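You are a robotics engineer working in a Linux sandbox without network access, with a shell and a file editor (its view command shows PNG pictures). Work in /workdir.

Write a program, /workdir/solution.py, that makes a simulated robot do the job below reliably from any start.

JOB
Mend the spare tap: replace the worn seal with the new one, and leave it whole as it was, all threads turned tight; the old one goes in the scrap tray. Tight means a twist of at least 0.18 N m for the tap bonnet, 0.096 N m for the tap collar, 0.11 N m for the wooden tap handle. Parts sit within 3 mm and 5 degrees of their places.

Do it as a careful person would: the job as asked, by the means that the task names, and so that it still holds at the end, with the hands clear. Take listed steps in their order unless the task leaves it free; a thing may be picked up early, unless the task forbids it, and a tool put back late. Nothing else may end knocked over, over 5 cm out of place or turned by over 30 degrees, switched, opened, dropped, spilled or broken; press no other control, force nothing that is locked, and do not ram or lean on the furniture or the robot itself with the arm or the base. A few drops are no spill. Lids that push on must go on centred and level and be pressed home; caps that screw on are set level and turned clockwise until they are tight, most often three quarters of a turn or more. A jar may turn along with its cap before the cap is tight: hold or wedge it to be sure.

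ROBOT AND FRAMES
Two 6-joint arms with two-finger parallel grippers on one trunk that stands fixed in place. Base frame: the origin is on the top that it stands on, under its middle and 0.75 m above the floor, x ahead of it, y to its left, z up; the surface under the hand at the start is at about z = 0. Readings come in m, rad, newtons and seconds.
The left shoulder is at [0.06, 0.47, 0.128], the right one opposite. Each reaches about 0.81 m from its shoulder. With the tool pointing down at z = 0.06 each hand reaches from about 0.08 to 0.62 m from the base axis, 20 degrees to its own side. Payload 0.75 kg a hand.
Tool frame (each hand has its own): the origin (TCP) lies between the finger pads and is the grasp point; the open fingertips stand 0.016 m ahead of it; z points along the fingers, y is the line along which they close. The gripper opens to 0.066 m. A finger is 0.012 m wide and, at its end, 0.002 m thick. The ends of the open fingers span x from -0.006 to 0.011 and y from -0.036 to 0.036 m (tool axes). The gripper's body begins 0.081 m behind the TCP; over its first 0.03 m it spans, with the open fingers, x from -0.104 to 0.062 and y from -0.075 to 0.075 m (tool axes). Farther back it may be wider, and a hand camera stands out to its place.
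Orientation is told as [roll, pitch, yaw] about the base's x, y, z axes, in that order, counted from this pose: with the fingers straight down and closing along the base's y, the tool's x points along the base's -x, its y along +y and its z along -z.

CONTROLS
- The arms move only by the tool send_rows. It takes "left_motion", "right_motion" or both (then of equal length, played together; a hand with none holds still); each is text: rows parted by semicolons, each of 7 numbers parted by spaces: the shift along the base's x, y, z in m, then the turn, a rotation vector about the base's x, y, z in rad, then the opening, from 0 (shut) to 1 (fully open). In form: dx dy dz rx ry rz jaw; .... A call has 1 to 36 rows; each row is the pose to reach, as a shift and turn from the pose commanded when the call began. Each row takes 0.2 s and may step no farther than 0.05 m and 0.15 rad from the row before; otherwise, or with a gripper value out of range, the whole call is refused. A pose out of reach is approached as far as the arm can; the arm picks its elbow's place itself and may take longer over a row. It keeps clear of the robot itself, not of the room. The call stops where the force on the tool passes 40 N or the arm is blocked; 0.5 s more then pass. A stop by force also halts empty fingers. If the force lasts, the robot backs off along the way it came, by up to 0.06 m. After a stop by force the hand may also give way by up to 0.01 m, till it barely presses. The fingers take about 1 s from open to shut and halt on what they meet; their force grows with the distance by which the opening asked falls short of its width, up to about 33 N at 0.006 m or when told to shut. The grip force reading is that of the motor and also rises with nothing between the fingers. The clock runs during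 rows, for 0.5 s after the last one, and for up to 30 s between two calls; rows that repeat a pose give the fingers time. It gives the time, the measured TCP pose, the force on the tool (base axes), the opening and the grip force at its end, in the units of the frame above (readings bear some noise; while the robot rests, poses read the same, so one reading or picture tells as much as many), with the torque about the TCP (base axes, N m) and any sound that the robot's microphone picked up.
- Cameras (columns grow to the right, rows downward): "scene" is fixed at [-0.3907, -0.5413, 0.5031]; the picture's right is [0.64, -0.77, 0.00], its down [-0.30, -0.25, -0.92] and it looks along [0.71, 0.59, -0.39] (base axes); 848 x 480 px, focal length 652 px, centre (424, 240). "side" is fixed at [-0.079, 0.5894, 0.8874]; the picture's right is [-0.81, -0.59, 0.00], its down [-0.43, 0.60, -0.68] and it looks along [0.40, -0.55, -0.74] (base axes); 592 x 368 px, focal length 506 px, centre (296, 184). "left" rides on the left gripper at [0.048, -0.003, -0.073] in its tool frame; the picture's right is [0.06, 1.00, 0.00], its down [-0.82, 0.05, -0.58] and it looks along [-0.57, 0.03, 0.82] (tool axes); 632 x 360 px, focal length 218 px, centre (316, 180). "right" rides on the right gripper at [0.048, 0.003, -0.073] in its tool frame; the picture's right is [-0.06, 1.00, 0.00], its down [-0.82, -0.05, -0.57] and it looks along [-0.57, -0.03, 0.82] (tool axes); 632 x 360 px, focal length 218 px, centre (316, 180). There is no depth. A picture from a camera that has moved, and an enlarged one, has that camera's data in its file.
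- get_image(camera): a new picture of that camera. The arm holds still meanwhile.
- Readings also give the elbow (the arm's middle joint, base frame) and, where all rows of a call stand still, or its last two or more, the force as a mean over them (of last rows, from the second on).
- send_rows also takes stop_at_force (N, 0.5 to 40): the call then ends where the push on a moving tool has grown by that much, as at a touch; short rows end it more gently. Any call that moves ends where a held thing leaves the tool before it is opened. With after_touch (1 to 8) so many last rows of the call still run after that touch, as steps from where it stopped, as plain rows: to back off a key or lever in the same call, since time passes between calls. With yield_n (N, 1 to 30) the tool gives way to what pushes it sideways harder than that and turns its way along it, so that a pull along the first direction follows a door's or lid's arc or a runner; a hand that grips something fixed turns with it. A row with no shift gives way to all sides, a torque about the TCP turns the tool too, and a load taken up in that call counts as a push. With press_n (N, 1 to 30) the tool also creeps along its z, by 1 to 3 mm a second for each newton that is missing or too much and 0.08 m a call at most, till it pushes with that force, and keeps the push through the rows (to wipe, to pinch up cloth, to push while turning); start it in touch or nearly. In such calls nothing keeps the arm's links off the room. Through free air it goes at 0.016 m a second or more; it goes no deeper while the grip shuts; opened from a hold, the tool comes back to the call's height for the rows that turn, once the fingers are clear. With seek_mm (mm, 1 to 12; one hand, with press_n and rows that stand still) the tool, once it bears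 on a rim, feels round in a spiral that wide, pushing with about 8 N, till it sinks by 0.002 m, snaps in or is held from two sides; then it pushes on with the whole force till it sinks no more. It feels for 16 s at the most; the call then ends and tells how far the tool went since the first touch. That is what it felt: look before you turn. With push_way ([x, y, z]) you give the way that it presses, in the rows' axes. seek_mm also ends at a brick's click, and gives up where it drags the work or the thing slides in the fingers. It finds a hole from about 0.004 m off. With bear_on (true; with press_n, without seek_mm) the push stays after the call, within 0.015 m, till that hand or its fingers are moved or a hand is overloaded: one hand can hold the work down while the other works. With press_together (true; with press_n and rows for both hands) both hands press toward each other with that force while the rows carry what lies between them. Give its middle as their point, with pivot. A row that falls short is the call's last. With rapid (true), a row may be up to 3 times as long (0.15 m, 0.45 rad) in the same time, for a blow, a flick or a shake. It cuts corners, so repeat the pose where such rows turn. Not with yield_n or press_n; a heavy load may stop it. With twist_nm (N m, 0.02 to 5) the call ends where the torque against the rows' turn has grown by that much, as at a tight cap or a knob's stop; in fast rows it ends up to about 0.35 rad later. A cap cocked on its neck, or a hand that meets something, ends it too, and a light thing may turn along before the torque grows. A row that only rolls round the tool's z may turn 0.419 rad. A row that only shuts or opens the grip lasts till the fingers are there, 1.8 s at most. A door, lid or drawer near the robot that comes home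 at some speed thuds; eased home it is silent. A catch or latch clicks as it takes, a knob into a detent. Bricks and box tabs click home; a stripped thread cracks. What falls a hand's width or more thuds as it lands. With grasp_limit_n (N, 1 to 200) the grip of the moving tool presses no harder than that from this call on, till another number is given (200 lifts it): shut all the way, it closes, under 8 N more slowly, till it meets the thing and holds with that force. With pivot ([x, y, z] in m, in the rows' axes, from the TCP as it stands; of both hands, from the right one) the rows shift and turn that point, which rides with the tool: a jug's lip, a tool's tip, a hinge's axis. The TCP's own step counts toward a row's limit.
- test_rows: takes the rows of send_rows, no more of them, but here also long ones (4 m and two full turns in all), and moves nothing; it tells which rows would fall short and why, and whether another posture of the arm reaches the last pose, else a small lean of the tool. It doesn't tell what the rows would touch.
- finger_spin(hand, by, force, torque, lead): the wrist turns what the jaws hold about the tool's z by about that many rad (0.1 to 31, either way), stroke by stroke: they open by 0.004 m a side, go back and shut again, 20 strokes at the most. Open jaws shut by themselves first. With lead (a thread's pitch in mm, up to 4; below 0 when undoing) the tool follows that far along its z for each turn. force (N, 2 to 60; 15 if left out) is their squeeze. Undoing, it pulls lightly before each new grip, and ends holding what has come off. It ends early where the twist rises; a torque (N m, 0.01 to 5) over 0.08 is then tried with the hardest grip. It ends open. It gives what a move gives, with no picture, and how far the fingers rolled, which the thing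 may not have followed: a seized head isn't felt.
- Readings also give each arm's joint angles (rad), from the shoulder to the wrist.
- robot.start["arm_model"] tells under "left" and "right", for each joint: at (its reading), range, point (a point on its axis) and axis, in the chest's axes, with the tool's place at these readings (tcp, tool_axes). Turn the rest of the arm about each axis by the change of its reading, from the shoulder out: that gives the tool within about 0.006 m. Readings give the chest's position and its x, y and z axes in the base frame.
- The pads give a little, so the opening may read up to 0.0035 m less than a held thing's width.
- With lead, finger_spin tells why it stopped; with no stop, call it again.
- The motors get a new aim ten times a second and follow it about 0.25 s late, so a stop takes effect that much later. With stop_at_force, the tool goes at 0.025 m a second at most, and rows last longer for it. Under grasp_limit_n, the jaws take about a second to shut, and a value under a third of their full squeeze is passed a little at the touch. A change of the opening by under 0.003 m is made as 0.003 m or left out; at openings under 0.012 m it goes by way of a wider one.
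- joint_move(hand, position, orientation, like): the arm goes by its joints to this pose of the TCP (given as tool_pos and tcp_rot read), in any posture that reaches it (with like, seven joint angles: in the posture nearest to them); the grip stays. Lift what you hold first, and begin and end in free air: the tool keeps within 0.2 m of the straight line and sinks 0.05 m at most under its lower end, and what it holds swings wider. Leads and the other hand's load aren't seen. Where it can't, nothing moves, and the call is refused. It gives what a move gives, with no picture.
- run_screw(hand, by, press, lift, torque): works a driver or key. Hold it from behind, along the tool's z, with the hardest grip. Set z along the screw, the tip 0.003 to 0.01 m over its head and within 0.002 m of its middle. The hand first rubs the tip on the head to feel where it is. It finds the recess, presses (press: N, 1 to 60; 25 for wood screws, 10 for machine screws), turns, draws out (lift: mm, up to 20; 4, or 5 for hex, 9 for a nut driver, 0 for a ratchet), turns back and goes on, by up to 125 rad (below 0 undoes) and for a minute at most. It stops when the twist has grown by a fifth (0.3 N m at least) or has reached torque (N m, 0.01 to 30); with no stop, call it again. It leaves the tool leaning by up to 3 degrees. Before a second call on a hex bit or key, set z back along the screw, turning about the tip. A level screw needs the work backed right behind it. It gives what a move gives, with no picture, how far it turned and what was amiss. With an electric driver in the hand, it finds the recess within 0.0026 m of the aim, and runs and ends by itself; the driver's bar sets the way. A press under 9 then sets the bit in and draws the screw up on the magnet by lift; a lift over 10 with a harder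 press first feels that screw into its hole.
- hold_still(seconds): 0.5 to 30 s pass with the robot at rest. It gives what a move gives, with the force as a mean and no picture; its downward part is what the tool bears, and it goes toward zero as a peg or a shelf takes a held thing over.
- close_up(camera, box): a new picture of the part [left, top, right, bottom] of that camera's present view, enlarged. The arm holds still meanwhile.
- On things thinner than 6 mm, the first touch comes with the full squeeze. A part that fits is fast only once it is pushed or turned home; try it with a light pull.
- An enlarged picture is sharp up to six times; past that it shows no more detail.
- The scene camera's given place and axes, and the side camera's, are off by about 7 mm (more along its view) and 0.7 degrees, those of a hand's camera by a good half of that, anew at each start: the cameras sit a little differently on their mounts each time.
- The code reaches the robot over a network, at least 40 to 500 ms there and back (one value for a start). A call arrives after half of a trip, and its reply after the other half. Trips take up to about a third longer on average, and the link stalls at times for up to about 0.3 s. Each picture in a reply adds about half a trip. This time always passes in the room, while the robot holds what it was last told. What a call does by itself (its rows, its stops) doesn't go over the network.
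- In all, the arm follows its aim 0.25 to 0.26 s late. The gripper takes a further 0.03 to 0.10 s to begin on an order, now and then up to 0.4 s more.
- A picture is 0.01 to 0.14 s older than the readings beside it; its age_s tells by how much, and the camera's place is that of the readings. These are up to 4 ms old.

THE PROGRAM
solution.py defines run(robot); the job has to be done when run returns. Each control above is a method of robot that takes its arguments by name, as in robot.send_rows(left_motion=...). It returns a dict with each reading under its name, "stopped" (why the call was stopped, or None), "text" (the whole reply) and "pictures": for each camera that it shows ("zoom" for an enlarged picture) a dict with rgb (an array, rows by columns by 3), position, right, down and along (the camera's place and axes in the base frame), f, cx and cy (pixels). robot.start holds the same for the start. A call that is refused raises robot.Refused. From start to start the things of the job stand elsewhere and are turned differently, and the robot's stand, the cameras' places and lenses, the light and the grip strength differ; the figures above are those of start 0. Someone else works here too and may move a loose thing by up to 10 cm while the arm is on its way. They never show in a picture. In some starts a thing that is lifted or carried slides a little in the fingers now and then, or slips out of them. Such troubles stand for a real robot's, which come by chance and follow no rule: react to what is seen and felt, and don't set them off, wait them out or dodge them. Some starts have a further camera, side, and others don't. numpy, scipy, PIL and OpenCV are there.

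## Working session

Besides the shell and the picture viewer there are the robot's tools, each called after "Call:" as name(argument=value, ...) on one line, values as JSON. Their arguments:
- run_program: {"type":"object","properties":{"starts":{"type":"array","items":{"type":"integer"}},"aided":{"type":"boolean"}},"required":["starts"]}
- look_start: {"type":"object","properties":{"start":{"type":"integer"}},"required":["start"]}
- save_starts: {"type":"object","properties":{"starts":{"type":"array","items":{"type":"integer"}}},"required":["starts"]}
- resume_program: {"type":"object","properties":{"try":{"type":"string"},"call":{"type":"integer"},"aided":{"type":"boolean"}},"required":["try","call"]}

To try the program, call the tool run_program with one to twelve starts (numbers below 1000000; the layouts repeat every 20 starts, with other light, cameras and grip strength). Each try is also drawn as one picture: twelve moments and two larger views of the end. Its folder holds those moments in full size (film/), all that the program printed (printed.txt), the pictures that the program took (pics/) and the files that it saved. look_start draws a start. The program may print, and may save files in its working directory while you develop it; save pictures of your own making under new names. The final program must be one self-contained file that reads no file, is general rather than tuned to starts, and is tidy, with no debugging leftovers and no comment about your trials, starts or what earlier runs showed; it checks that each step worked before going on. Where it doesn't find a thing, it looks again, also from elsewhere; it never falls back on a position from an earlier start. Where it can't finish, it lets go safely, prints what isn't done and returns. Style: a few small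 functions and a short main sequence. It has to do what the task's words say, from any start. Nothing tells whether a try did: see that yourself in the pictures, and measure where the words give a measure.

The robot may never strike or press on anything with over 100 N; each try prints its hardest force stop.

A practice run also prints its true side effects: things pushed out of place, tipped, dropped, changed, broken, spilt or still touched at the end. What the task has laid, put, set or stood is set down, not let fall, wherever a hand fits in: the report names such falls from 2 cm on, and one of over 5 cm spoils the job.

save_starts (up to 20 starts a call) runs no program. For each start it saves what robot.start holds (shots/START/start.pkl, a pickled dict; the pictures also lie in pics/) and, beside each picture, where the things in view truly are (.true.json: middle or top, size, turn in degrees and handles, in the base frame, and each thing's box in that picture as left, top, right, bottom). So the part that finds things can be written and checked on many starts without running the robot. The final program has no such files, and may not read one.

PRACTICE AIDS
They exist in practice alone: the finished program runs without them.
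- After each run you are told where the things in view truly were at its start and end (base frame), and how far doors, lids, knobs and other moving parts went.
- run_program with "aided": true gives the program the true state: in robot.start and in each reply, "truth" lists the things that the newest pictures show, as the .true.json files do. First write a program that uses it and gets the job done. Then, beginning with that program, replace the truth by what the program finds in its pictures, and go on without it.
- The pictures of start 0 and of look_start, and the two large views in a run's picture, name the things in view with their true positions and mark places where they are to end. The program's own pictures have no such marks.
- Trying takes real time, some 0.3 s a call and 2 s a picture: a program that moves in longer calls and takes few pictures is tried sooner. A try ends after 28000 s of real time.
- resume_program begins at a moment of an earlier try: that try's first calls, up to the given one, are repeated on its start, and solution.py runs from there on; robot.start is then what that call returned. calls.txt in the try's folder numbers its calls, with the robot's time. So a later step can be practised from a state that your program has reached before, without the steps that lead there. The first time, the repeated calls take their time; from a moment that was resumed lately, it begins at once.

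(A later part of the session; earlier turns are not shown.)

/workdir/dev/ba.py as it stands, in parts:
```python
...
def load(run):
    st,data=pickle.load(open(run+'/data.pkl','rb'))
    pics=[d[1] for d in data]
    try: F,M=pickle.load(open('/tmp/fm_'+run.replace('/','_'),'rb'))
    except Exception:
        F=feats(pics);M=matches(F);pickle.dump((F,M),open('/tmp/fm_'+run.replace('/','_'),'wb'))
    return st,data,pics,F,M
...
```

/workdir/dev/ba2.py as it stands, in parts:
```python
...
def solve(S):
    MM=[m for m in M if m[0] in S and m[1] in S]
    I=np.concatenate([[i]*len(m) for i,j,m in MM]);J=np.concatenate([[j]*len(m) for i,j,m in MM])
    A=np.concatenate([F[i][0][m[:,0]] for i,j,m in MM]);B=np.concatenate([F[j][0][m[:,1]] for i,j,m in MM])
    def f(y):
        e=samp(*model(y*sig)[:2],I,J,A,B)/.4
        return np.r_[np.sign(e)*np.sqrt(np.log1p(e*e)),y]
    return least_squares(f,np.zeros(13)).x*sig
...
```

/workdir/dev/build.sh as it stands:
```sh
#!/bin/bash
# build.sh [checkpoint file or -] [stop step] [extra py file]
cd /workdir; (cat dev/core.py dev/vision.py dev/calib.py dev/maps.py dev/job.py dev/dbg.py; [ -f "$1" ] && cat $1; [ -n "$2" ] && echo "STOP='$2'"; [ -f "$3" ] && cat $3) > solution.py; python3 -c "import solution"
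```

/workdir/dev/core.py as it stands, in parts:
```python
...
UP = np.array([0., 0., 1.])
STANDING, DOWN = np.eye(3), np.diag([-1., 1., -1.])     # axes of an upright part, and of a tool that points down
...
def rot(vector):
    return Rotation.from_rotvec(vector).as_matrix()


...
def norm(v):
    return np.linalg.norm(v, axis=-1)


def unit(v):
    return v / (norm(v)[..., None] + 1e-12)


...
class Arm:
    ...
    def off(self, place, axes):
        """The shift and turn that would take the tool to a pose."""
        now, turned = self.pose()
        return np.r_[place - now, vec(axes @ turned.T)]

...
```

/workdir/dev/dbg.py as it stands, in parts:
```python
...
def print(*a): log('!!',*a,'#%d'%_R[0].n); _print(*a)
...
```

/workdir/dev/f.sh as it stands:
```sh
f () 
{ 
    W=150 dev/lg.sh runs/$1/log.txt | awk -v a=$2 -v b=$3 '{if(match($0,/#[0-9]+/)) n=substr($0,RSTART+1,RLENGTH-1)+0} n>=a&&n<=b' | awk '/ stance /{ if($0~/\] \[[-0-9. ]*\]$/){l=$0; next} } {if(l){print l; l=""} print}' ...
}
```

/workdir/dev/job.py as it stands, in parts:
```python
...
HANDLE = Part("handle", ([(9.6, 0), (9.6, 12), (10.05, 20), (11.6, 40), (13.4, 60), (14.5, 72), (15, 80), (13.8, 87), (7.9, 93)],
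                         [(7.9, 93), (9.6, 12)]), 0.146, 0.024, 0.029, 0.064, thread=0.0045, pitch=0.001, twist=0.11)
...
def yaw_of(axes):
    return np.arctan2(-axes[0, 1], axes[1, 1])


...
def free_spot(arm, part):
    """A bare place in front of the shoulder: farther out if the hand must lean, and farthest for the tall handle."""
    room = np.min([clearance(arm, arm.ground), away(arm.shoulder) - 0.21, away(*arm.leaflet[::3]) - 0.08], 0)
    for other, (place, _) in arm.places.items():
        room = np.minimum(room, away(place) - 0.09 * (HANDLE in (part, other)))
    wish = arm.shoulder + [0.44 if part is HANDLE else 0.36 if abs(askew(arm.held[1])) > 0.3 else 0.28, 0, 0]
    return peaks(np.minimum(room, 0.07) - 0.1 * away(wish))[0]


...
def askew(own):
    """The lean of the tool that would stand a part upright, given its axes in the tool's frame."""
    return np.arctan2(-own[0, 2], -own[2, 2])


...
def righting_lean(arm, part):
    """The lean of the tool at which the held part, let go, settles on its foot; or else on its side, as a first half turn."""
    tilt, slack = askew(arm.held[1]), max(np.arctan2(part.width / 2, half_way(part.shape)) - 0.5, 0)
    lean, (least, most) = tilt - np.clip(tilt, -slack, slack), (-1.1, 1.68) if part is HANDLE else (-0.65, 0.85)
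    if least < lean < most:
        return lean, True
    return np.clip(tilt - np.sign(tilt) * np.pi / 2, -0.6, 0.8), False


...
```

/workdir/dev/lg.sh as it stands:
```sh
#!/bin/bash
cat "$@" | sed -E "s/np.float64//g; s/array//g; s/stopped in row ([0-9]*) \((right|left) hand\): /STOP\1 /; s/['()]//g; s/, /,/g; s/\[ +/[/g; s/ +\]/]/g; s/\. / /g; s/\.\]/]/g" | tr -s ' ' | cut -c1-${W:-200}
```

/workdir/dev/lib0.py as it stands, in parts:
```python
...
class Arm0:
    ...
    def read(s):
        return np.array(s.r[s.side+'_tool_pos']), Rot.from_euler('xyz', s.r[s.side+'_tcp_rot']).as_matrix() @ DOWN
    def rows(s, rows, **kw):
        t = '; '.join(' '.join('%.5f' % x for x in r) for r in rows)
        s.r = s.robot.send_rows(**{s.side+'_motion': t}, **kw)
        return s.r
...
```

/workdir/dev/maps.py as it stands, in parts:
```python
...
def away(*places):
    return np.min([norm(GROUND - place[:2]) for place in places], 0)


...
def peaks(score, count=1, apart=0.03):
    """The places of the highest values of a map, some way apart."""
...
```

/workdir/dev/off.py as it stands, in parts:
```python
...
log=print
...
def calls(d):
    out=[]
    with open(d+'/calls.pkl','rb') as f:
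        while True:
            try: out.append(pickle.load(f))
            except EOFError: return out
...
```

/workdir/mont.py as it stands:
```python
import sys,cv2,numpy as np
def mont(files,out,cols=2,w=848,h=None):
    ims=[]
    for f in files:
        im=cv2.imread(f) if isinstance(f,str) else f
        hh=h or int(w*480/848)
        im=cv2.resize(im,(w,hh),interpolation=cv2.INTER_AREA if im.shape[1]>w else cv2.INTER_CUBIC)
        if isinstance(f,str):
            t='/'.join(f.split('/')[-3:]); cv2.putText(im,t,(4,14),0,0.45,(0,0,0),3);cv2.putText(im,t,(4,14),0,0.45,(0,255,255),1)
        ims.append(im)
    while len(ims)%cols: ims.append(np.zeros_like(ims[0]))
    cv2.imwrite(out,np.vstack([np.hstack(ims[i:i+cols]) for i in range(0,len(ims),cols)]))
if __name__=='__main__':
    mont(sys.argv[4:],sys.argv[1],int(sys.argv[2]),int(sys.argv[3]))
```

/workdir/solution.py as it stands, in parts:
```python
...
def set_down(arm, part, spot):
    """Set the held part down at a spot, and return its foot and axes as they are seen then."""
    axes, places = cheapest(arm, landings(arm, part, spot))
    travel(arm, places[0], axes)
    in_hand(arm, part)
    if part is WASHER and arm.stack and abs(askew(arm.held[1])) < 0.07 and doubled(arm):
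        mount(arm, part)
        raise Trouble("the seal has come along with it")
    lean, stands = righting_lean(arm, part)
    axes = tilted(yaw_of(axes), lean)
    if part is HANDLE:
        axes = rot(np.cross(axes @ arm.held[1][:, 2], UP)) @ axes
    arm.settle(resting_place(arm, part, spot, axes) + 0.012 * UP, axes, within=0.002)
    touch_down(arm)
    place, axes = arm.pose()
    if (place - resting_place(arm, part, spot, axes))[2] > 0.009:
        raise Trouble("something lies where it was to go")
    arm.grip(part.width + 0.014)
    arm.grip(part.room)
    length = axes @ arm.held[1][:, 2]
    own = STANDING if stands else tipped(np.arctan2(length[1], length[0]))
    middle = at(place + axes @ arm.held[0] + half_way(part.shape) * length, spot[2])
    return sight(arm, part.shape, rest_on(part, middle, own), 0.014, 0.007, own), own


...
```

```bash
cd /workdir; cat > /tmp/h1.py <<'E'
exec(open('/workdir/dev/off.py').read())
import re
for d in sorted(glob.glob('/workdir/runs/0[34][0-9]_*')):
    try: L=open(d+'/log.txt').read().split('\n')
    except: continue
    step='';rows=[]
    for i,l in enumerate(L):
        if l.startswith('== '): step=l.split()[1]
        if 'handle' in step and (l.startswith(' . grip<set_down') and 'gap 6' in l or l.startswith(' . relax<clasp<pick')):
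            n=int(re.search(r'#(\d+)',l).group(1)); rows.append((n,'put' if 'set_down' in l else 'take'))
    if not rows: continue
    C={n:r for n,k,kw,r in calls(d) if k=='send_rows'}
    out=[]
    for n,w in rows:
        r=C[n]; R=Rotation.from_euler('xyz',r['right_tcp_rot']).as_matrix()@DOWN; p=np.array(r['right_tool_pos'])
        lean=np.arctan2(-R[2,0],-R[2,2]); yaw=yaw_of(R); b=np.arctan2(p[1]+.47,p[0]-.06)
        if abs(lean)>.25 or p[2]<.03: out.append('%s#%d lean %.2f turn %.1f r %.2f q %s'%(w,n,lean,np.angle(np.exp(1j*(yaw-b))),norm(p[:2]-[.06,-.47]),np.round(r['right_joint angles'][4:],1)))
    if any(o.startswith('put') for o in out): print(d.split('/')[-1]); [print('    ',o) for o in out]
E
python3 /tmp/h1.py; python3 -c "
import pickle;s=pickle.load(open('/workdir/shots/0/start.pkl','rb'));m=s['arm_model']['right'];print(m['range']);print(m['axis']);print(m['point'],m['tcp'],m['at'])"
```

```text
031_start104
     take#1062 lean 0.61 turn -1.8 r 0.33 q [-0.5  1.2  2.4]
     take#1139 lean 0.68 turn 1.3 r 0.29 q [ 0.8  1.  -2.3]
     put#1160 lean -0.79 turn 1.2 r 0.44 q [-0.6  1.7 -0.9]
     take#1263 lean -0.66 turn 1.0 r 0.27 q [-0.4  1.3 -0.5]
     put#1283 lean 0.96 turn -0.3 r 0.43 q [-1.8  0.5  2.1]
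032_start120
     take#212 lean -0.19 turn -1.0 r 0.49 q [0.1 1.3 0.9]
     put#236 lean 1.34 turn 0.2 r 0.39 q [ 2.7  1.1 -3. ]
032_start122
     take#330 lean -0.61 turn 2.8 r 0.37 q [-1.1  0.3 -1.8]
     put#350 lean 0.91 turn -0.4 r 0.43 q [-1.6  0.5  2. ]
     take#422 lean 0.70 turn -0.5 r 0.39 q [-1.4  0.4  1.9]
     put#445 lean -0.76 turn -1.2 r 0.44 q [0.6 1.7 0.8]
032_start123
     take#198 lean 0.70 turn -0.7 r 0.28 q [-1.3  0.7  2.2]
     put#226 lean -0.99 turn 1.4 r 0.44 q [-0.8  1.7 -0.9]
     take#1405 lean -0.61 turn 0.3 r 0.28 q [-0.1  1.4 -0.2]
     put#1425 lean 0.89 turn -0.4 r 0.43 q [-1.6  0.5  2. ]
032_start125
     take#239 lean 0.75 turn 1.3 r 0.35 q [ 0.8  1.1 -2.2]
     put#260 lean -0.78 turn 1.1 r 0.44 q [-0.6  1.8 -0.9]
032_start127
     take#202 lean -0.61 turn 2.9 r 0.41 q [-1.   0.3 -1.9]
     put#221 lean 0.96 turn -0.4 r 0.45 q [-1.7  0.5  2.1]
     take#296 lean 0.72 turn -0.3 r 0.41 q [-1.5  0.3  1.9]
     put#318 lean -0.81 turn 1.2 r 0.43 q [-0.6  1.7 -0.8]
032_start128
     take#193 lean 0.68 turn -1.2 r 0.25 q [-0.9  0.9  2.5]
     put#215 lean -0.79 turn -1.2 r 0.44 q [0.6 1.7 0.9]
032_start129
     take#199 lean 0.52 turn -0.1 r 0.27 q [-0.6  0.2  0.8]
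     put#220 lean -0.97 turn 1.4 r 0.43 q [-0.8  1.7 -0.9]
032_start138
     take#1676 lean 0.73 turn -1.4 r 0.22 q [-0.7  1.1  2.5]
     put#1699 lean -0.82 turn 1.4 r 0.44 q [-0.7  1.6 -1. ]
033_start134
     take#200 lean 0.70 turn -1.0 r 0.45 q [-0.9  1.   1.8]
     put#223 lean 0.75 turn -0.6 r 0.43 q [-1.2  0.6  1.8]
     take#1909 lean 0.70 turn -0.4 r 0.37 q [-1.4  0.5  2. ]
     put#1929 lean -0.81 turn 1.6 r 0.43 q [-0.8  1.4 -1. ]
033_start146
     take#194 lean 0.72 turn -0.6 r 0.37 q [-1.4  0.5  2.1]
     put#214 lean -0.84 turn 1.5 r 0.42 q [-0.8  1.4 -0.9]
033_start150
     take#275 lean 0.76 turn 2.1 r 0.16 q [ 0.4  1.3 -2.8]
     put#296 lean -0.78 turn 1.5 r 0.42 q [-0.7  1.5 -1. ]
033_start156
     take#194 lean 0.69 turn -1.4 r 0.20 q [-0.7  1.   2.6]
     put#214 lean -0.79 turn 1.6 r 0.44 q [-0.8  1.4 -1. ]
033_start157
     take#199 lean 0.33 turn 1.4 r 0.25 q [ 0.5  0.8 -2. ]
     put#218 lean -1.09 turn 1.7 r 0.45 q [-1.   1.5 -0.9]
036_start212
     take#1164 lean -0.61 turn -0.3 r 0.26 q [0.1 1.4 0.2]
     put#1183 lean 0.92 turn -0.4 r 0.43 q [-1.7  0.5  2.1]
036_start216
     take#190 lean 0.20 turn 0.4 r 0.31 q [ 0.1  0.6 -0.6]
     put#213 lean 1.70 turn -0.4 r 0.44 q [-2.4  1.6  3.1]
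036_start217
     take#198 lean 0.62 turn 1.6 r 0.32 q [ 0.7  1.1 -2.4]
     put#217 lean -0.82 turn 1.7 r 0.45 q [-0.8  1.4 -1.1]
036_start218
     take#188 lean 0.72 turn 1.6 r 0.20 q [ 0.6  1.1 -2.6]
     put#207 lean -1.00 turn 1.6 r 0.44 q [-0.9  1.5 -0.9]
039_start243
     take#196 lean 0.21 turn -2.9 r 0.28 q [-0.   1.1  3. ]
     put#224 lean -1.30 turn 1.6 r 0.44 q [-1.1  1.7 -0.8]
     take#1130 lean -0.01 turn -0.1 r 0.45 q [0.  1.1 0.1]
     put#1153 lean 1.55 turn 0.0 r 0.45 q [-0.  -1.3  0. ]
     take#1252 lean 0.19 turn -0.2 r 0.54 q [-0.   1.   0.2]
     put#1274 lean 1.63 turn 0.0 r 0.43 q [-0.  -1.5  0.1]
039_start247
     take#190 lean -0.59 turn -0.9 r 0.29 q [0.4 1.3 0.5]
     put#209 lean 0.99 turn -0.4 r 0.43 q [-1.8  0.5  2.2]
040_start266
     take#1268 lean -0.02 turn -0.3 r 0.44 q [-0.   1.1  0.4]
     put#1289 lean 1.58 turn 0.2 r 0.43 q [ 2.7  1.4 -3. ]
040_start271
     put#140 lean 0.06 turn -0.0 r 0.44 q [ 0.1  1.  -0. ]
     take#1482 lean 0.71 turn 0.5 r 0.28 q [ 1.3  0.6 -2. ]
040_start287
     take#207 lean -0.63 turn 1.3 r 0.27 q [-0.5  1.2 -0.6]
     put#227 lean 0.91 turn 0.4 r 0.42 q [ 1.7  0.5 -2.1]
041_start273
     take#1419 lean 0.71 turn 0.5 r 0.31 q [ 1.5  0.5 -2.2]
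     put#1436 lean 0.67 turn 0.3 r 0.52 q [ 0.8  0.3 -1.1]
     take#1467 lean 0.23 turn 0.3 r 0.52 q [ 0.1  0.9 -0.4]
     put#1487 lean 0.20 turn -0.0 r 0.53 q [0.  0.9 0. ]
     take#1512 lean 0.02 turn -0.0 r 0.53 q [0.  1.2 0. ]
     put#1534 lean 0.18 turn 0.1 r 0.52 q [ 0.   1.  -0.2]
     take#1559 lean 0.03 turn 0.2 r 0.52 q [ 0.   1.2 -0.2]
     put#1607 lean 0.22 turn 0.3 r 0.52 q [ 0.1  0.9 -0.4]
     take#1689 lean 0.03 turn 0.3 r 0.52 q [ 0.   1.2 -0.3]
     put#1711 lean 1.49 turn -0.0 r 0.36 q [ 0.  -1.4  0. ]
[[-3.05433, 3.05433], [-1.81514, 1.22173], [0.0, 0.0], [0.03491, 3.10669], [-3.05433, 3.05433], [-1.8326, 2.19911], [-3.05433, 3.05433]]
[[0.0, 0.0, 1.0], [-0.4917, 0.8708, 0.0], [0.0, 0.0, 0.0], [-0.4917, 0.8708, 0.0], [0.8613, 0.4863, 0.1472], [-0.4917, 0.8708, -0.0003], [-0.0136, -0.008, -0.9999]]
[[0.06, -0.47, -0.048], [0.06, -0.47, 0.0], [0.06, -0.47, 0.0], [0.0953, -0.45, 0.3032], [0.2676, -0.3528, 0.3326], [0.3537, -0.3041, 0.3473], [0.3523, -0.305, 0.2426]] [0.3511, -0.3057, 0.1476] [0.514, -0.06283, 0.0, 1.48597, -0.00035, 1.73433, 0.50999]
```

```bash
cd /workdir; python3 - <<'E'
def sub(f,a,b):
    s=open(f).read(); assert s.count(a)==1,(f,a,s.count(a)); open(f,'w').write(s.replace(a,b))
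J='dev/job.py'
sub(J,'''    lean, (least, most) = tilt - np.clip(tilt, -slack, slack), (-1.1, 1.68) if part is HANDLE else (-0.65, 0.85)
''','''    lean, (least, most) = tilt - np.clip(tilt, -slack, slack), (-1.25, 1.25) if part is HANDLE else (-0.65, 0.85)
''')
sub(J,'''    """A bare place in front of the shoulder: farther out if the hand must lean, and farthest for the tall handle."""
''','''    """A bare place in front of the shoulder: farther out if the hand must lean, and farthest for the handle to stand."""
''')
sub(J,'''    wish = arm.shoulder + [0.44 if part is HANDLE else 0.36 if abs(askew(arm.held[1])) > 0.3 else 0.28, 0, 0]
    return peaks(np.minimum(room, 0.07) - 0.1 * away(wish))[0]
''','''    if part is HANDLE:
        reach = 0.44 if righting_lean(arm, part)[1] else 0.28
    else:
        reach = 0.36 if abs(askew(arm.held[1])) > 0.3 else 0.28
    return peaks(np.minimum(room, 0.07) - 0.1 * away(arm.shoulder + [reach, 0, 0]))[0]
''')
E
dev/build.sh runs/040_start273/cp_10r_mount_handle_call1343.txt
```

```text
(no output)
```

Call:
resume_program(try="040_start273", call=1343, aided=true)

```text
start 273: the program ran to its end; ended at 2540 s after 617 calls; force stops 0; side effects: none; picture: runs/042_start273/film.png
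truly, at the start (base frame, m): spare tap stand middle [0.173, -0.086, 0.076], turned -58.0 degrees; new seal middle [0.177, -0.29, 0.027], turned -108.0 degrees; tap bonnet middle [0.173, -0.086, 0.117], turned -58.0 degrees; tap collar middle [0.173, -0.086, 0.14], turned -58.0 degrees; wooden tap handle middle [0.173, -0.086, 0.193], turned -58.0 degrees; tap scrap top [0.27, 0.178, 0.004], turned -103.0 degrees; spare tap leaflet middle [0.497, -0.128, 0.133], turned -89.0 degrees; scrap tray middle [0.27, 0.178, 0.013], turned -103.0 degrees; seal board middle [0.177, -0.29, 0.017], turned -108.0 degrees
truly, at the end (base frame, m): spare tap stand middle [0.173, -0.086, 0.076], turned -58.0 degrees; tap bonnet middle [0.173, -0.086, 0.117], turned -3.0 degrees; tap collar middle [0.173, -0.086, 0.14], turned -12.0 degrees; wooden tap handle middle [0.173, -0.086, 0.193], turned -166.0 degrees; worn seal middle [0.263, 0.181, 0.007], turned -56.0 degrees; tap scrap top [0.27, 0.178, 0.004], turned -103.0 degrees; seal board middle [0.177, -0.29, 0.017], turned -108.0 degrees; scrap tray middle [0.27, 0.178, 0.013], turned -103.0 degrees
handle: resumed
handle: not seen where it should be
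handle: its thread does not take
```

```bash
cd /workdir; grep '!!\|picked\|grip<set_down.*gap 6\|relax<clasp<pick\|out of reach\|heard\| set_down \| lower_on \|truth' runs/042_start273/log.txt | cut -c1-190;  python3 /tmp/h1.py | tail -14; python3 dev/near.py 0.035 runs/042_*
```

```text
!! handle: resumed #1343
 . relax<clasp<pick #1417 p [ 352.3 -392.9   25.4] t [16.6 15.4] gap 28.3 F [0.7 0.8 0.9] T 0.04 q6 -1.11 
   picked stand [173, -86, 76] -58.0/0 handle [340, -409, 24] -33.0/86
 . grip<set_down<park #1433 p [ 435.3 -507.8   24.7] t [20.8 -2. ] gap 64.3 F [-1.7  0.6 -0.8] T 0.0 q6 0.01 
    fit v070 set_down [ 365.6 -500.4   12.6] d [ 0.1 -0.1 -1.9] s 0.79 tool [ 69.5   0.8 -13.9] 
 . relax<clasp<pick #1459 p [ 442.8 -508.2   20.4] t [-11.2   1. ] gap 28.3 F [2.3 0.4 0.1] T 0.01 q6 0.03 
   picked stand [173, -86, 76] -58.0/0 handle [417, -501, 27] -82.0/86
 . grip<set_down<park #1478 p [ 445.  -507.1   20.9] t [-10.5   1.1] gap 64.3 F [-1.4 -0.4 -0.8] T -0.02 q6 0.02 
    fit v082 set_down [ 367.5 -499.3   12.6] d [-0.7  0.3 -1.9] s 0.82 tool [75.   0.2 22.8] 
 . relax<clasp<pick #1502 p [ 446.7 -507.5   20.4] t [-11.2   1.1] gap 28.1 F [ 1.2 -0.6  1.8] T 0.0 q6 0.02 
   picked stand [173, -86, 76] -58.0/0 handle [421, -500, 26] -80.0/85
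 . grip<set_down<park #1520 p [ 441.5 -507.4   20.9] t [-10.2   1.2] gap 64.1 F [-1.4  0.4 -0.3] T -0.02 q6 0.02 
    fit v094 set_down [ 363.2 -499.2   12.6] d [-0.2  0.2 -1.9] s 0.80 tool [75.8 -0.1 22.7] 
 . relax<clasp<pick #1550 p [ 441.5 -506.9   20.6] t [-11.3   1.3] gap 28.1 F [ 0.2 -0.6  1.3] T -0.01 q6 0.02 
   picked stand [173, -86, 76] -58.0/0 handle [416, -501, 26] -82.0/86
    fit v099 lower_on [184.2 -75.2  -0.7] d [13.1 11.9  0. ] s 0.18 tool [ 43.5  -1.5 203.1] 
!! handle: not seen where it should be #1565
 . grip<set_down<park #1581 p [ 442.5 -507.4   20.9] t [-14.3   1.3] gap 64.3 F [-1.9 -0.3  0.2] T -0.01 q6 0.02 
    fit v107 set_down [ 364.2 -499.6   12.5] d [-0.   0.7 -2. ] s 0.82 tool [74.3  0.2 28.3] 
 . relax<clasp<pick #1656 p [ 441.8 -507.7   23.4] t [-11.3   1.2] gap 28.1 F [ 0.9 -0.2  0.3] T 0.03 q6 0.02 
   picked stand [173, -86, 76] -58.0/0 handle [416, -500, 25] -83.0/86
 . grip<set_down<park #1680 p [ 401.7 -591.4   23.1] t [-9.3  3.3] gap 64.1 F [ 1.5 -0.2  0. ] T 0.01 q6 0.02 
    fit v177 set_down [ 328.4 -564.9   12. ] d [-0.2  0.9 -2.5] s 0.81 tool [74.7  0.6 24.6] 
 . relax<clasp<pick #1708 p [ 405.5 -592.6   20.6] t [-21.1   7.6] gap 28.3 F [-0.7  1.2  0.1] T -0.03 q6 0.02 
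   picked stand [173, -86, 76] -58.0/0 handle [377, -577, 23] -95.0/86
 . grip<set_down<park #1729 p [ 530.8 -493.    79.5] t [51.2  8.4] gap 64.1 F [ 0.3  0.1 -0.5] T 0.0 q6 -2.73 
    fit v190 set_down [ 542.7 -491.    -1.8] d [ 0.2  1.3 -1.8] s 0.76 tool [68.1 -1.4 45.5] 
 . relax<clasp<pick #1750 p [ 545.  -491.8   37.3] t [ 0.5 -0.2] gap 20.5 F [ 2.5 -1.2  0.3] T 0.02 q6 0.03 
   picked stand [173, -86, 76] -58.0/0 handle [547, -487, 59] -8.0/1
    fit v195 lower_on [170.  -87.7  -0.7] d [-1.  1.  0.] s 0.73 tool [ 27.7  -4.6 201.7] 
    fit v196 lower_on [170.1 -87.8  -0.7] d [ 0.1 -0.1  0. ] s 0.72 tool [ 27.8  -4.5 201.7] 
!! handle: its thread does not take #1776
 . grip<set_down<park #1791 p [ 541.2 -492.8   36.1] t [-0.2  1.2] gap 64.4 F [-3.3 -0.3 -0.6] T 0.03 q6 0.00 
    fit v199 set_down [ 537.6 -492.4   -2. ] d [ 0.5 -0.2 -2. ] s 0.73 tool [ 3.5 -0.3 38.2] 
 . relax<clasp<pick #1863 p [ 542.  -492.3   37.8] t [0.9 0.2] gap 20.7 F [ 1.   0.1 -0.9] T 0.06 q6 0.02 
   picked stand [173, -86, 76] -58.0/0 handle [543, -487, 59] -12.0/1
    fit v212 lower_on [170.1 -87.9  -0.7] d [-0.7 -1.5  0. ] s 0.74 tool [ 25.1  -3.1 202.1] 
    fit v213 lower_on [170.1 -88.   -0.7] d [ 0.  -0.1  0. ] s 0.72 tool [ 25.2  -3.1 202.1] 
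   truth stand [173, -86, 76] -58.0/0 handle [173, -86, 193] -166.0/0
     put#1711 lean 1.49 turn -0.0 r 0.36 q [ 0.  -1.4  0. ]
042_start273
     take#1417 lean 0.43 turn 0.5 r 0.31 q [ 0.6  0.5 -1.1]
     put#1433 lean 0.40 turn -0.0 r 0.38 q [0.  0.4 0. ]
     take#1459 lean -0.18 turn -0.0 r 0.39 q [0.  1.2 0. ]
     put#1478 lean -0.16 turn -0.0 r 0.39 q [0.  1.2 0. ]
     take#1502 lean -0.18 turn -0.0 r 0.40 q [0.  1.2 0. ]
     put#1520 lean -0.16 turn -0.1 r 0.39 q [0.  1.2 0. ]
     take#1550 lean -0.18 turn -0.1 r 0.39 q [0.  1.2 0. ]
     put#1581 lean -0.23 turn -0.0 r 0.39 q [0.  1.2 0. ]
     take#1656 lean -0.18 turn -0.0 r 0.39 q [0.  1.2 0. ]
     put#1680 lean -0.15 turn -0.0 r 0.37 q [0.  1.1 0. ]
     take#1708 lean -0.38 turn -0.0 r 0.37 q [0.  1.4 0. ]
     put#1729 lean 1.13 turn 0.2 r 0.48 q [ 2.6  0.6 -2.7]
042_start273 min 56 
```

```bash
cd /workdir; . dev/f.sh; awk '/#1750 /,/#1778 /' runs/042_start273/log.txt | cut -c1-170; awk '/#1872 /,/#1900 /' runs/042_start273/log.txt | cut -c1-170;  grep -l "does not take" runs/0[34]*/log.txt runs/0[34]*/printed.txt
```

```text
 . relax<clasp<pick #1750 p [ 545.  -491.8   37.3] t [ 0.5 -0.2] gap 20.5 F [ 2.5 -1.2  0.3] T 0.02 q6 0.03 
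 . slide<pick<pick #1751 p [ 544.  -490.7   40. ] t [0.1 0.1] gap 20.5 F [-4.1  0.6 -0.8] T -0.03 q6 0.02 
 . slide<pick<pick #1752 p [ 545.3 -491.3   43.2] t [ 0.1 -0. ] gap 20.5 F [-2.7 -0.4 -2. ] T -0.05 q6 0.02 
 . slide<pick<pick #1753 p [ 545.5 -491.2   46.1] t [-0.2  0. ] gap 20.5 F [-1.2  0.  -1.6] T -0.01 q6 0.02 
 . slide<pick<pick #1754 p [ 544.4 -491.1   45.6] t [-0.3  0.1] gap 20.5 F [ 5.9 -0.5 -1.7] T 0.04 q6 0.02 
 . slide<pick<pick #1755 p [ 544.8 -491.5   47.9] t [-0.  0.] gap 20.5 F [ 5.3 -0.9 -1.7] T 0.0 q6 0.02 
 . slide<pick<pick #1756 p [ 543.6 -491.6   49. ] t [-0.3 -0.1] gap 20.5 F [ 1.8 -0.4 -2.4] T -0.04 q6 0.02 
 . slide<pick<pick #1757 p [ 544.7 -491.8   50. ] t [-0.  -0.1] gap 20.5 F [ 1.7 -1.2 -2.2] T -0.04 q6 0.02 
   picked stand [173, -86, 76] -58.0/0 handle [547, -487, 59] -8.0/1
 . follow<rise<travel #1758 p [ 550.2 -492.7  215.3] t [ 1.6 -0.2] gap 20.5 F [-4.9  0.1 -1.9] T 0.01 q6 0.03 
 . follow<travel<lower_on #1759 p [ 311.8 -480.1  219. ] t [ 0.5 -0. ] gap 20.5 F [ 2.5 -0.5  0.8] T 0.0 q6 0.03 
 . follow<travel<lower_on #1760 p [ 138.  -237.6  208.3] t [-0.3 -0.6] gap 20.5 F [-1.3 -2.  -2.6] T -0.02 q6 -0.02 
 . follow<travel<lower_on #1761 p [ 161.1 -124.1  211.5] t [ 0.2 -0.1] gap 20.5 F [-0.7 -3.4 -2.4] T 0.01 q6 0.02 
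 . roll<lower_on<mount #1762 p [ 160.7 -121.7  211.9] t [-1.8 -4.9] gap 20.5 F [-1.7 -2.2 -1. ] T 0.01 q6 -2.49 
 . settle<lower_on<mount #1763 p [ 152.4 -107.1  204.2] t [-0.3 -1.1] gap 20.5 F [1. 4. 0.] T 0.02 q6 -2.48 
 . settle<lower_on<mount #1764 p [ 151.2 -106.   201.3] t [-0.1 -1. ] gap 20.5 F [0.7 3.  1.2] T -0.03 q6 -2.46 
    fit v195 lower_on [170.  -87.7  -0.7] d [-1.  1.  0.] s 0.73 tool [ 27.7  -4.6 201.7] 
    fit v196 lower_on [170.1 -87.8  -0.7] d [ 0.1 -0.1  0. ] s 0.72 tool [ 27.8  -4.5 201.7] 
    fit v197 in_hand [ 153.7 -104.   161.7] d [-1.   0.6 -0.6] s 0.72 tool [ 3.4  0.1 39.5] [-0.5  1.1]
 . settle<lower_on<mount #1768 p [162.2 -95.4 199.7] t [0.2 0. ] gap 20.5 F [-0.9 -2.4 -1.7] T -0.01 q6 -2.47 
 . settle<lower_on<mount #1769 p [166.2 -91.  198.9] t [0.2 0.2] gap 20.5 F [-2.1 -3.2 -1.9] T -0.02 q6 -2.48 
 . settle<lower_on<mount #1770 p [167.2 -90.2 198.3] t [0.2 0.5] gap 20.5 F [0.2 1.6 0.7] T 0.02 q6 -2.48 
 . settle<lower_on<mount #1771 p [167.8 -90.  194.1] t [-0.1  0.8] gap 20.5 F [1.3 2.1 0.8] T -0.04 q6 -2.50 
 . settle<lower_on<mount #1772 p [167.8 -90.3 193.3] t [0.  0.7] gap 20.5 F [1.3 1.7 1.4] T 0.0 q6 -2.49 
 . settle<lower_on<mount #1773 p [167.7 -90.8 193.3] t [-0.2  0.6] gap 20.5 F [-0.7 -0.4 -2.1] T -0.02 q6 -2.49 
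 . slide<lower_on<mount #1774 p [168.8 -90.7 191.3] t [0.3 0.2] gap 20.5 F [ 0.2 -2.3 -1.7] T 0.01 q6 -2.48 
 . roll<turn_in<screw_on #1775 p [176.1 -92.8 189.3] t [4.4 0.4] gap 20.3 F [-0.6 -4.8  5.8] T 0.06 q6 2.52 
 . comes_away<screw_on<mount #1776 p [174.2 -91.9 201.7] t [ 3.9 -0.3] gap 20.3 F [-0.9 -2.8 -2.4] T 0.03 q6 2.52 
!! handle: its thread does not take #1776
 . comes_away<let_go<let_go #1777 p [174.3 -91.8 215.8] t [ 3.9 -0.6] gap 20.3 F [-1.  -2.8 -2.6] T -0.03 q6 2.52 
 . roll<rise<cheapest #1778 p [172.5 -87.6 212.2] t [2.  4.5] gap 20.3 F [ 0.   2.7 -0.6] T -0.01 q6 -0.02 
 . follow<travel<lower_on #1872 p [ 162.2 -119.4  207.8] t [-0.1  0. ] gap 20.7 F [-1.1 -2.8 -1.6] T 0.0 q6 0.01 
 . roll<lower_on<mount #1873 p [ 162.3 -118.4  211.3] t [-2.  -4.9] gap 20.7 F [-1.3 -3.  -2.5] T 0.0 q6 -2.50 
 . settle<lower_on<mount #1874 p [ 152.5 -105.4  204. ] t [-0.2 -1.3] gap 20.7 F [1.2 4.2 1.3] T -0.02 q6 -2.47 
 . settle<lower_on<mount #1875 p [ 152.1 -103.5  201.5] t [-0.  -0.8] gap 20.7 F [0.8 4.4 0.9] T 0.02 q6 -2.46 
    fit v212 lower_on [170.1 -87.9  -0.7] d [-0.7 -1.5  0. ] s 0.74 tool [ 25.1  -3.1 202.1] 
    fit v213 lower_on [170.1 -88.   -0.7] d [ 0.  -0.1  0. ] s 0.72 tool [ 25.2  -3.1 202.1] 
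    fit v214 in_hand [ 155.6 -101.1  161.9] d [-0.5 -0.8 -0.2] s 0.72 tool [ 4.2 -0.1 39.8] [-0.4  0.4]
 . settle<lower_on<mount #1879 p [161.9 -94.3 198.8] t [ 0.  -0.3] gap 20.7 F [-1.3 -2.9 -1.3] T -0.01 q6 -2.47 
 . settle<lower_on<mount #1880 p [164.9 -90.8 198.9] t [0.1 0.1] gap 20.7 F [-0.8 -3.5 -2.2] T -0.03 q6 -2.49 
 . settle<lower_on<mount #1881 p [166.3 -90.1 196.6] t [0.1 0.6] gap 20.7 F [-0.2  2.2  0.9] T 0.0 q6 -2.49 
 . settle<lower_on<mount #1882 p [167.1 -91.2 194.6] t [0.  0.4] gap 20.7 F [1.  1.9 1.4] T -0.03 q6 -2.49 
 . settle<lower_on<mount #1883 p [167.1 -91.3 194.4] t [0.  0.2] gap 20.7 F [0.4 2.5 1.3] T 0.0 q6 -2.49 
 . settle<lower_on<mount #1884 p [167.1 -91.4 194.2] t [0.  0.2] gap 20.7 F [0.6 2.3 0.6] T 0.02 q6 -2.49 
 . settle<lower_on<mount #1885 p [167.4 -91.  192.1] t [0.2 0.4] gap 20.7 F [1.7 2.9 0.4] T 0.0 q6 -2.49 
 . settle<lower_on<mount #1886 p [166.9 -91.6 193. ] t [0.1 0.2] gap 20.7 F [-0.3 -0.3 -2.5] T -0.01 q6 -2.49 
 . settle<lower_on<mount #1887 p [166.7 -91.4 193.2] t [0.1 0.3] gap 20.7 F [-0.2 -0.8 -0.6] T 0.02 q6 -2.49 
 . settle<lower_on<mount #1888 p [166.8 -91.3 193.4] t [0.1 0.3] gap 20.7 F [-0.9 -1.  -1.9] T 0.0 q6 -2.49 
 . slide<lower_on<mount #1889 p [166.6 -90.8 191.7] t [0.1 0.4] gap 20.7 F [ 0.  -0.1  1.5] T -0.01 q6 -2.49 
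 . slide<lower_on<mount #1890 p [166.6 -90.8 189.4] t [-0.  0.] gap 20.7 F [-0.4 -4.  -0.9] T 0.03 q6 -2.49 
 . slide<lower_on<mount #1891 p [166.6 -91.3 189.3] t [-0.2 -0.5] gap 20.7 F [-0.5 -3.5 -2.4] T -0.03 q6 -2.49 
 . slide<lower_on<mount #1892 p [166.6 -90.9 190.4] t [-0.2 -0.2] gap 20.7 F [1.3 3.4 1.1] T 0.02 q6 -2.49 
 . roll<turn_in<screw_on #1893 p [171.5 -91.9 185.7] t [4.  1.3] gap 20.9 F [0.8 0.1 4.6] T 0.05 q6 2.52 
 . comes_away<screw_on<mount #1894 p [171.5 -92.  185.8] t [3.7 0.4] gap 20.5 F [ 1.2  1.7 -3.9] T 0.0 q6 2.53 
 . grip<screw_on<mount #1895 p [171.3 -92.  185.8] t [3.6 0.4] gap 38.5 F [-0.3 -0.1 -0.7] T -0.02 q6 2.53 
 . roll<screw_on<mount #1896 p [167.  -92.2 187.1] t [0.  0.5] gap 38.5 F [-0.3 -1.5 -0.7] T -0.04 q6 -2.52 
 . grip<clasp<screw_on #1897 p [167.  -92.1 187.1] t [0.  0.5] gap 38.5 F [-0.8 -1.  -0.4] T -0.01 q6 -2.52 
 . settle<centre<clasp #1898 p [166.6 -91.4 188.8] t [0.2 0. ] gap 38.5 F [-0.9 -3.  -1.5] T 0.0 q6 -2.52 
 . settle<centre<clasp #1899 p [166.5 -90.8 190.1] t [0.2 0.1] gap 38.5 F [-0.1 -2.3 -0.5] T 0.0 q6 -2.52 
 . settle<centre<clasp #1900 p [166.9 -89.7 189.1] t [0.2 0.5] gap 38.5 F [0.9 3.8 1.3] T 0.01 q6 -2.52 
runs/033_start140/log.txt
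runs/042_start273/log.txt
runs/033_start140/printed.txt
runs/042_start273/printed.txt
```

```bash
cd /workdir; cat > /tmp/h2.py <<'E'
import re,glob,numpy as np
out=[]
for d in sorted(glob.glob('/workdir/runs/0[34][0-9]_*')):
    try: L=open(d+'/log.txt').read().split('\n')
    except: continue
    step='';prev=None;first=False
    for l in L:
        if l.startswith('== '): step=l.split()[1]
        m=re.match(r' \. (\S+) #(\d+) p \[(.*?)\] t \[(.*?)\]',l)
        if not m: continue
        t=np.array(m.group(4).split(),float);p=np.array(m.group(3).split(),float)
        if m.group(1).startswith('roll<lower_on') and prev is not None: out.append((np.linalg.norm(t-prev[0]),'free',d[-12:],step,m.group(2))); first=True
        if m.group(1).startswith('roll<turn_in') and first: out.append((np.linalg.norm(t-prev[0]),'turn',d[-12:],step,m.group(2),np.linalg.norm((p-prev[1])[:2]).round(1))); first=False
        prev=t,p
for k in('free','turn'):
    o=sorted((x for x in out if x[1]==k),reverse=True); print(k,len(o),np.percentile([x[0] for x in o],[10,50,90,99]).round(1))
    for x in o[:12]: print('  %.1f'%x[0],*x[2:])
E
python3 /tmp/h2.py
```

```text
free 284 [0.6 1.9 2.7 4.3]
  5.3 042_start273 mount_handle 1873
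  5.2 042_start273 mount_handle 1762
  4.6 033_start140 mount_collar 2557
  4.3 041_start273 mount_handle 1572
  3.5 032_start123 mount_handle 1458
  3.4 036_start212 mount_handle 1217
  3.4 033_start140 mount_bonnet 1754
  3.4 033_start140 mount_bonnet 1973
  3.4 038_start238 mount_seal 604
  3.4 040_start260 mount_collar 1138
  3.3 031_start104 mount_handle 1314
  3.3 033_start140 mount_seal 675
turn 165 [0.5 1.2 2.5 3.8]
  4.5 042_start273 mount_handle 1893 5.0
  4.1 042_start273 mount_handle 1775 7.6
  3.6 037_start254 mount_handle 1080 2.5
  3.3 037_start234 mount_handle 867 3.0
  3.1 033_start140 mount_collar 2581 4.8
  3.1 040_start287 mount_handle 1592 4.3
  3.1 036_start214 mount_collar 1111 2.0
  2.9 040_start267 mount_handle 1535 4.5
  2.9 037_start254 mount_collar 961 3.0
  2.9 039_start259 mount_handle 908 4.8
  2.8 036_start219 mount_handle 1311 4.4
  2.8 033_start134 mount_handle 1980 3.6
```

```bash
cd /workdir; grep -h -B1 'roll<lower_on' runs/040_start273/log.txt | cut -c1-110; python3 - <<'E'
exec(open('/workdir/dev/off.py').read())
C=calls('runs/042_start273')
seen=set()
for n,k,kw,r in C:
    if k=='send_rows' and r['stopped'] and n>1700:
        print(n,r['stopped'][:260])
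for n,k,kw,r in C:
    if n in(1761,1762,1872,1873,1892,1893):
        R=Rotation.from_euler('xyz',r['right_tcp_rot']).as_matrix()@DOWN
        print(n,r['right_joint angles'],R[:,2].round(3),kw['right_motion'].split(';')[-1])
E
```

```text
 . follow<travel<lower_on #762 p [ 160.7 -120.3  190.7] t [-0.   0.3] gap 16.6 F [0.2 2.9 0.5] T 0.0 q6 0.02 
 . roll<lower_on<mount #763 p [ 160.3 -124.4  190.2] t [-1.6 -1.3] gap 16.6 F [-1.  -3.9 -0.8] T 0.03 q6 -2.50
--
 . follow<travel<lower_on #920 p [ 160.4 -121.5  194.1] t [0.2 0.5] gap 21.8 F [ 0.  -0.1  1.5] T 0.02 q6 0.02
 . roll<lower_on<mount #921 p [ 159.8 -125.6  188.6] t [-1.3 -1.4] gap 21.8 F [-0.6 -4.4 -1.3] T -0.05 q6 -2.5
--
 . follow<travel<lower_on #984 p [ 159.2 -120.1  192.9] t [-0.1  0.5] gap 31.7 F [0.6 1.  1.1] T 0.0 q6 0.02 
 . roll<lower_on<mount #985 p [ 160.  -122.2  190.2] t [-1.5 -1.3] gap 31.7 F [-0.7 -3.4 -2.3] T 0.02 q6 -2.50
--
 . follow<travel<lower_on #1241 p [ 161.5 -119.7  193.5] t [0.2 0.6] gap 22.9 F [0.2 0.9 0.7] T -0.02 q6 0.02 
 . roll<lower_on<mount #1242 p [ 159.6 -121.8  190. ] t [ 1.2 -1.4] gap 22.9 F [-0.7 -1.4 -1.2] T -0.01 q6 -2.
1726 stopped in row 14 (right hand): the force on the tool changed by as much as was asked; the commanded pose now lies on the row's line, as far along as the tool got
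1727 stopped in row 7 (right hand): the force on the tool changed by as much as was asked; the commanded pose now lies on the row's line, as far along as the tool got
1788 stopped in row 14 (right hand): the force on the tool changed by as much as was asked; the commanded pose now lies on the row's line, as far along as the tool got
1789 stopped in row 6 (right hand): the force on the tool changed by as much as was asked; the commanded pose now lies on the row's line, as far along as the tool got
1942 stopped in row 9 (right hand): the torque grew by the amount asked; the commanded pose is now the measured one
1761 [1.288, 0.009, 0.0, 1.609, 0.021, 1.504, 0.021] [-0.014  0.026 -1.   ]  0.02283 0.11376 0.00307 0.01019 -0.00520 0.00099 0.00000
1762 [1.286, 0.075, 0.0, 1.527, 0.03, 1.607, -2.494] [-0.047 -0.059 -0.997]  -0.00000 -0.00000 0.00000 0.02556 0.00552 2.52086 0.00000
1872 [1.288, 0.024, 0.0, 1.602, 0.024, 1.492, 0.014] [-0.017  0.028 -0.999]  0.02741 0.11525 0.00099 0.00561 -0.00108 0.00718 0.00000
1873 [1.283, 0.089, 0.0, 1.511, 0.033, 1.613, -2.501] [-0.052 -0.059 -0.997]  -0.00000 -0.00000 -0.00000 0.03390 0.00822 2.51376 0.00000
1892 [1.295, 0.127, 0.0, 1.531, 0.024, 1.466, -2.489] [-0.02   0.024 -1.   ] -0.00081 -0.00277 0.00353 0.01038 -0.00445 0.00019 0.00000
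1893 [1.316, 0.099, 0.0, 1.583, -0.04, 1.396, 2.525] [ 0.053  0.05  -0.997]  0.00395 -0.00105 -0.00001 0.10751 0.46719 -4.96591 0.00000
```

```bash
cd /workdir; cat > /tmp/h3.py <<'E'
exec(open('/workdir/dev/off.py').read())
rows=[]
for d in sorted(glob.glob('/workdir/runs/03[79]_*')+glob.glob('/workdir/runs/04[0-2]_*')):
    try: C=calls(d)
    except: continue
    prev=None
    for n,k,kw,r in C:
        if k!='send_rows': continue
        R=Rotation.from_euler('xyz',r['right_tcp_rot']).as_matrix()@DOWN
        if 'right_motion' in kw and prev is not None and not r['stopped']:
            last=np.array(kw['right_motion'].split(';')[-1].split(),float); th=norm(last[3:6])
            if 2<th<5.3 and abs(last[5])/th>.995 and norm(last[:3])<.008:
                aim=unit(last[3:6])*-np.sign(last[5]); z0,z1=prev[0][:,2],R[:,2]; T=rot(last[3:6])
                dl=np.linalg.solve((T-np.eye(3))[:2,:2],(z1-z0)[:2]); q=np.array(r['right_joint angles']); b=q[0]
                B=rot(-b*UP)[:2,:2]
                rows.append((d[-12:],n,'press_n' in kw,last[5],*(B@dl),*(B@(aim[:2]+dl-z0[:2])),*(B@(z1-z0)[:2]),*(q-prev[1])[[0,1,3,4,5]]))
        prev=R,np.array(r['right_joint angles'])
for press in(False,True):
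  for lo,hi in((-6,-4),(-4,0),(0,4),(4,6)):
    A=np.array([r[4:] for r in rows if r[2]==press and lo<r[3]<hi])
    if len(A)>3:
        print(press,lo,hi,len(A)); print('   delta(r,t) cmd-meas(r,t) tilt(r,t) dq',np.degrees(A.mean(0)).round(2)); print('   sd                                  ',np.degrees(A.std(0)).round(2))
for s in('039_start245','039_start259','042_start273'):
    print(s); print(' '.join('%d:%.1f/%.1f'%(r[1],*np.degrees(r[4:6])) for r in rows if r[0]==s and not r[2]))
E
python3 /tmp/h3.py
```

```text
False -6 -4 396
   delta(r,t) cmd-meas(r,t) tilt(r,t) dq [ 0.17  0.55  1.09  0.56 -0.65 -0.24 -0.51  0.86  0.26 -0.19 -0.48]
   sd                                   [0.38 0.29 0.25 0.27 0.42 0.39 0.24 0.29 0.38 0.4  0.4 ]
False -4 0 294
   delta(r,t) cmd-meas(r,t) tilt(r,t) dq [ 0.01  0.05  1.51 -0.01  0.02 -0.1  -0.08 -0.16  0.43 -0.08 -0.27]
   sd                                   [0.6  0.3  0.46 0.12 1.12 0.57 0.25 0.63 1.37 0.58 1.22]
False 0 4 186
   delta(r,t) cmd-meas(r,t) tilt(r,t) dq [ 0.56  0.31  1.04 -0.01 -1.2  -0.24  0.06  0.93 -1.15 -0.25  1.36]
   sd                                   [0.52 0.6  0.26 0.11 0.99 1.13 0.54 0.87 1.65 1.13 1.54]
False 4 6 328
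   delta(r,t) cmd-meas(r,t) tilt(r,t) dq [ 0.23 -1.08  1.06 -0.27 -1.2   0.55  0.28  1.09 -1.07  0.51  1.17]
   sd                                   [0.62 0.57 0.34 0.27 0.8  0.61 0.32 0.64 1.01 0.62 1.15]
True -6 -4 253
   delta(r,t) cmd-meas(r,t) tilt(r,t) dq [-1.02 -0.68  1.13 -0.31  1.4  -0.48 -0.38 -1.01  2.06 -0.44 -2.44]
   sd                                   [0.66 0.68 0.43 0.39 0.93 0.66 0.33 0.89 1.52 0.67 1.5 ]
True -4 0 258
   delta(r,t) cmd-meas(r,t) tilt(r,t) dq [-0.59  0.23  0.73  0.25  1.14  0.08 -0.38 -0.36  0.76  0.11 -1.52]
   sd                                   [0.94 0.54 0.39 0.27 1.38 1.38 0.53 0.76 1.23 1.38 1.47]
True 4 6 505
   delta(r,t) cmd-meas(r,t) tilt(r,t) dq [-0.37  0.07  0.92  0.35  0.33  0.3   0.47 -0.24  0.36  0.26 -0.45]
   sd                                   [0.36 0.31 0.22 0.27 0.41 0.39 0.22 0.34 0.59 0.4  0.64]
039_start245
58:0.6/0.0 69:0.2/0.5 83:0.1/0.5 95:0.3/0.6 110:-0.1/0.3 120:0.3/0.4 130:-0.3/-0.0 160:0.4/0.1 177:0.2/0.4 188:0.2/0.5 203:0.2/0.2 217:-0.6/-0.0 245:1.2/0.0 263:-0.0/0.3 275:-0.2/0.2 285:0.3/0.5 309:-0.4/-0.0 520:0.7/0.2 559:-0.6/0.1 595:0.5/0.1 631:-0.6/0.1 665:0.5/0.2 705:-0.3/-0.6 714:-0.4/-0.4 729:-0.5/-0.7 785:0.3/1.1 808:0.6/-1.4 821:0.3/-1.3 835:0.4/-1.3 892:0.4/0.8 914:-0.2/-0.7 928:0.5/-1.4 939:0.7/-1.5 949:0.1/-1.4 961:0.5/-1.9 985:1.2/-0.1
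039_start259
57:0.7/-0.0 68:0.1/0.7 80:0.3/1.1 92:0.3/1.2 104:0.3/1.1 122:0.2/0.6 133:-0.1/0.1 161:0.4/0.2 174:0.1/0.5 189:0.1/0.6 201:-0.1/0.2 226:-0.4/0.1 254:0.9/-0.1 270:-0.1/0.4 280:-0.1/0.8 294:-0.2/0.3 320:-0.1/0.1 524:0.4/0.2 559:-0.2/0.1 593:0.2/0.2 628:-0.1/-0.1 661:0.1/0.1 696:0.0/-0.4 710:0.4/-0.9 725:0.3/-0.7 783:0.4/1.1 809:0.3/-1.2 822:0.4/-1.3 834:1.0/-1.9 890:0.6/1.2 911:0.4/-1.9 924:0.2/-1.8 933:0.6/-1.9 942:0.2/-1.5 965:1.2/-0.4
042_start273
1562:0.9/1.0 1567:-1.2/-0.5 1762:2.7/0.6 1778:-1.7/-2.3 1873:2.8/0.6 1896:-1.9/-2.3 1920:-1.7/-2.9 1929:-1.8/-2.4 1957:0.8/-0.3
```

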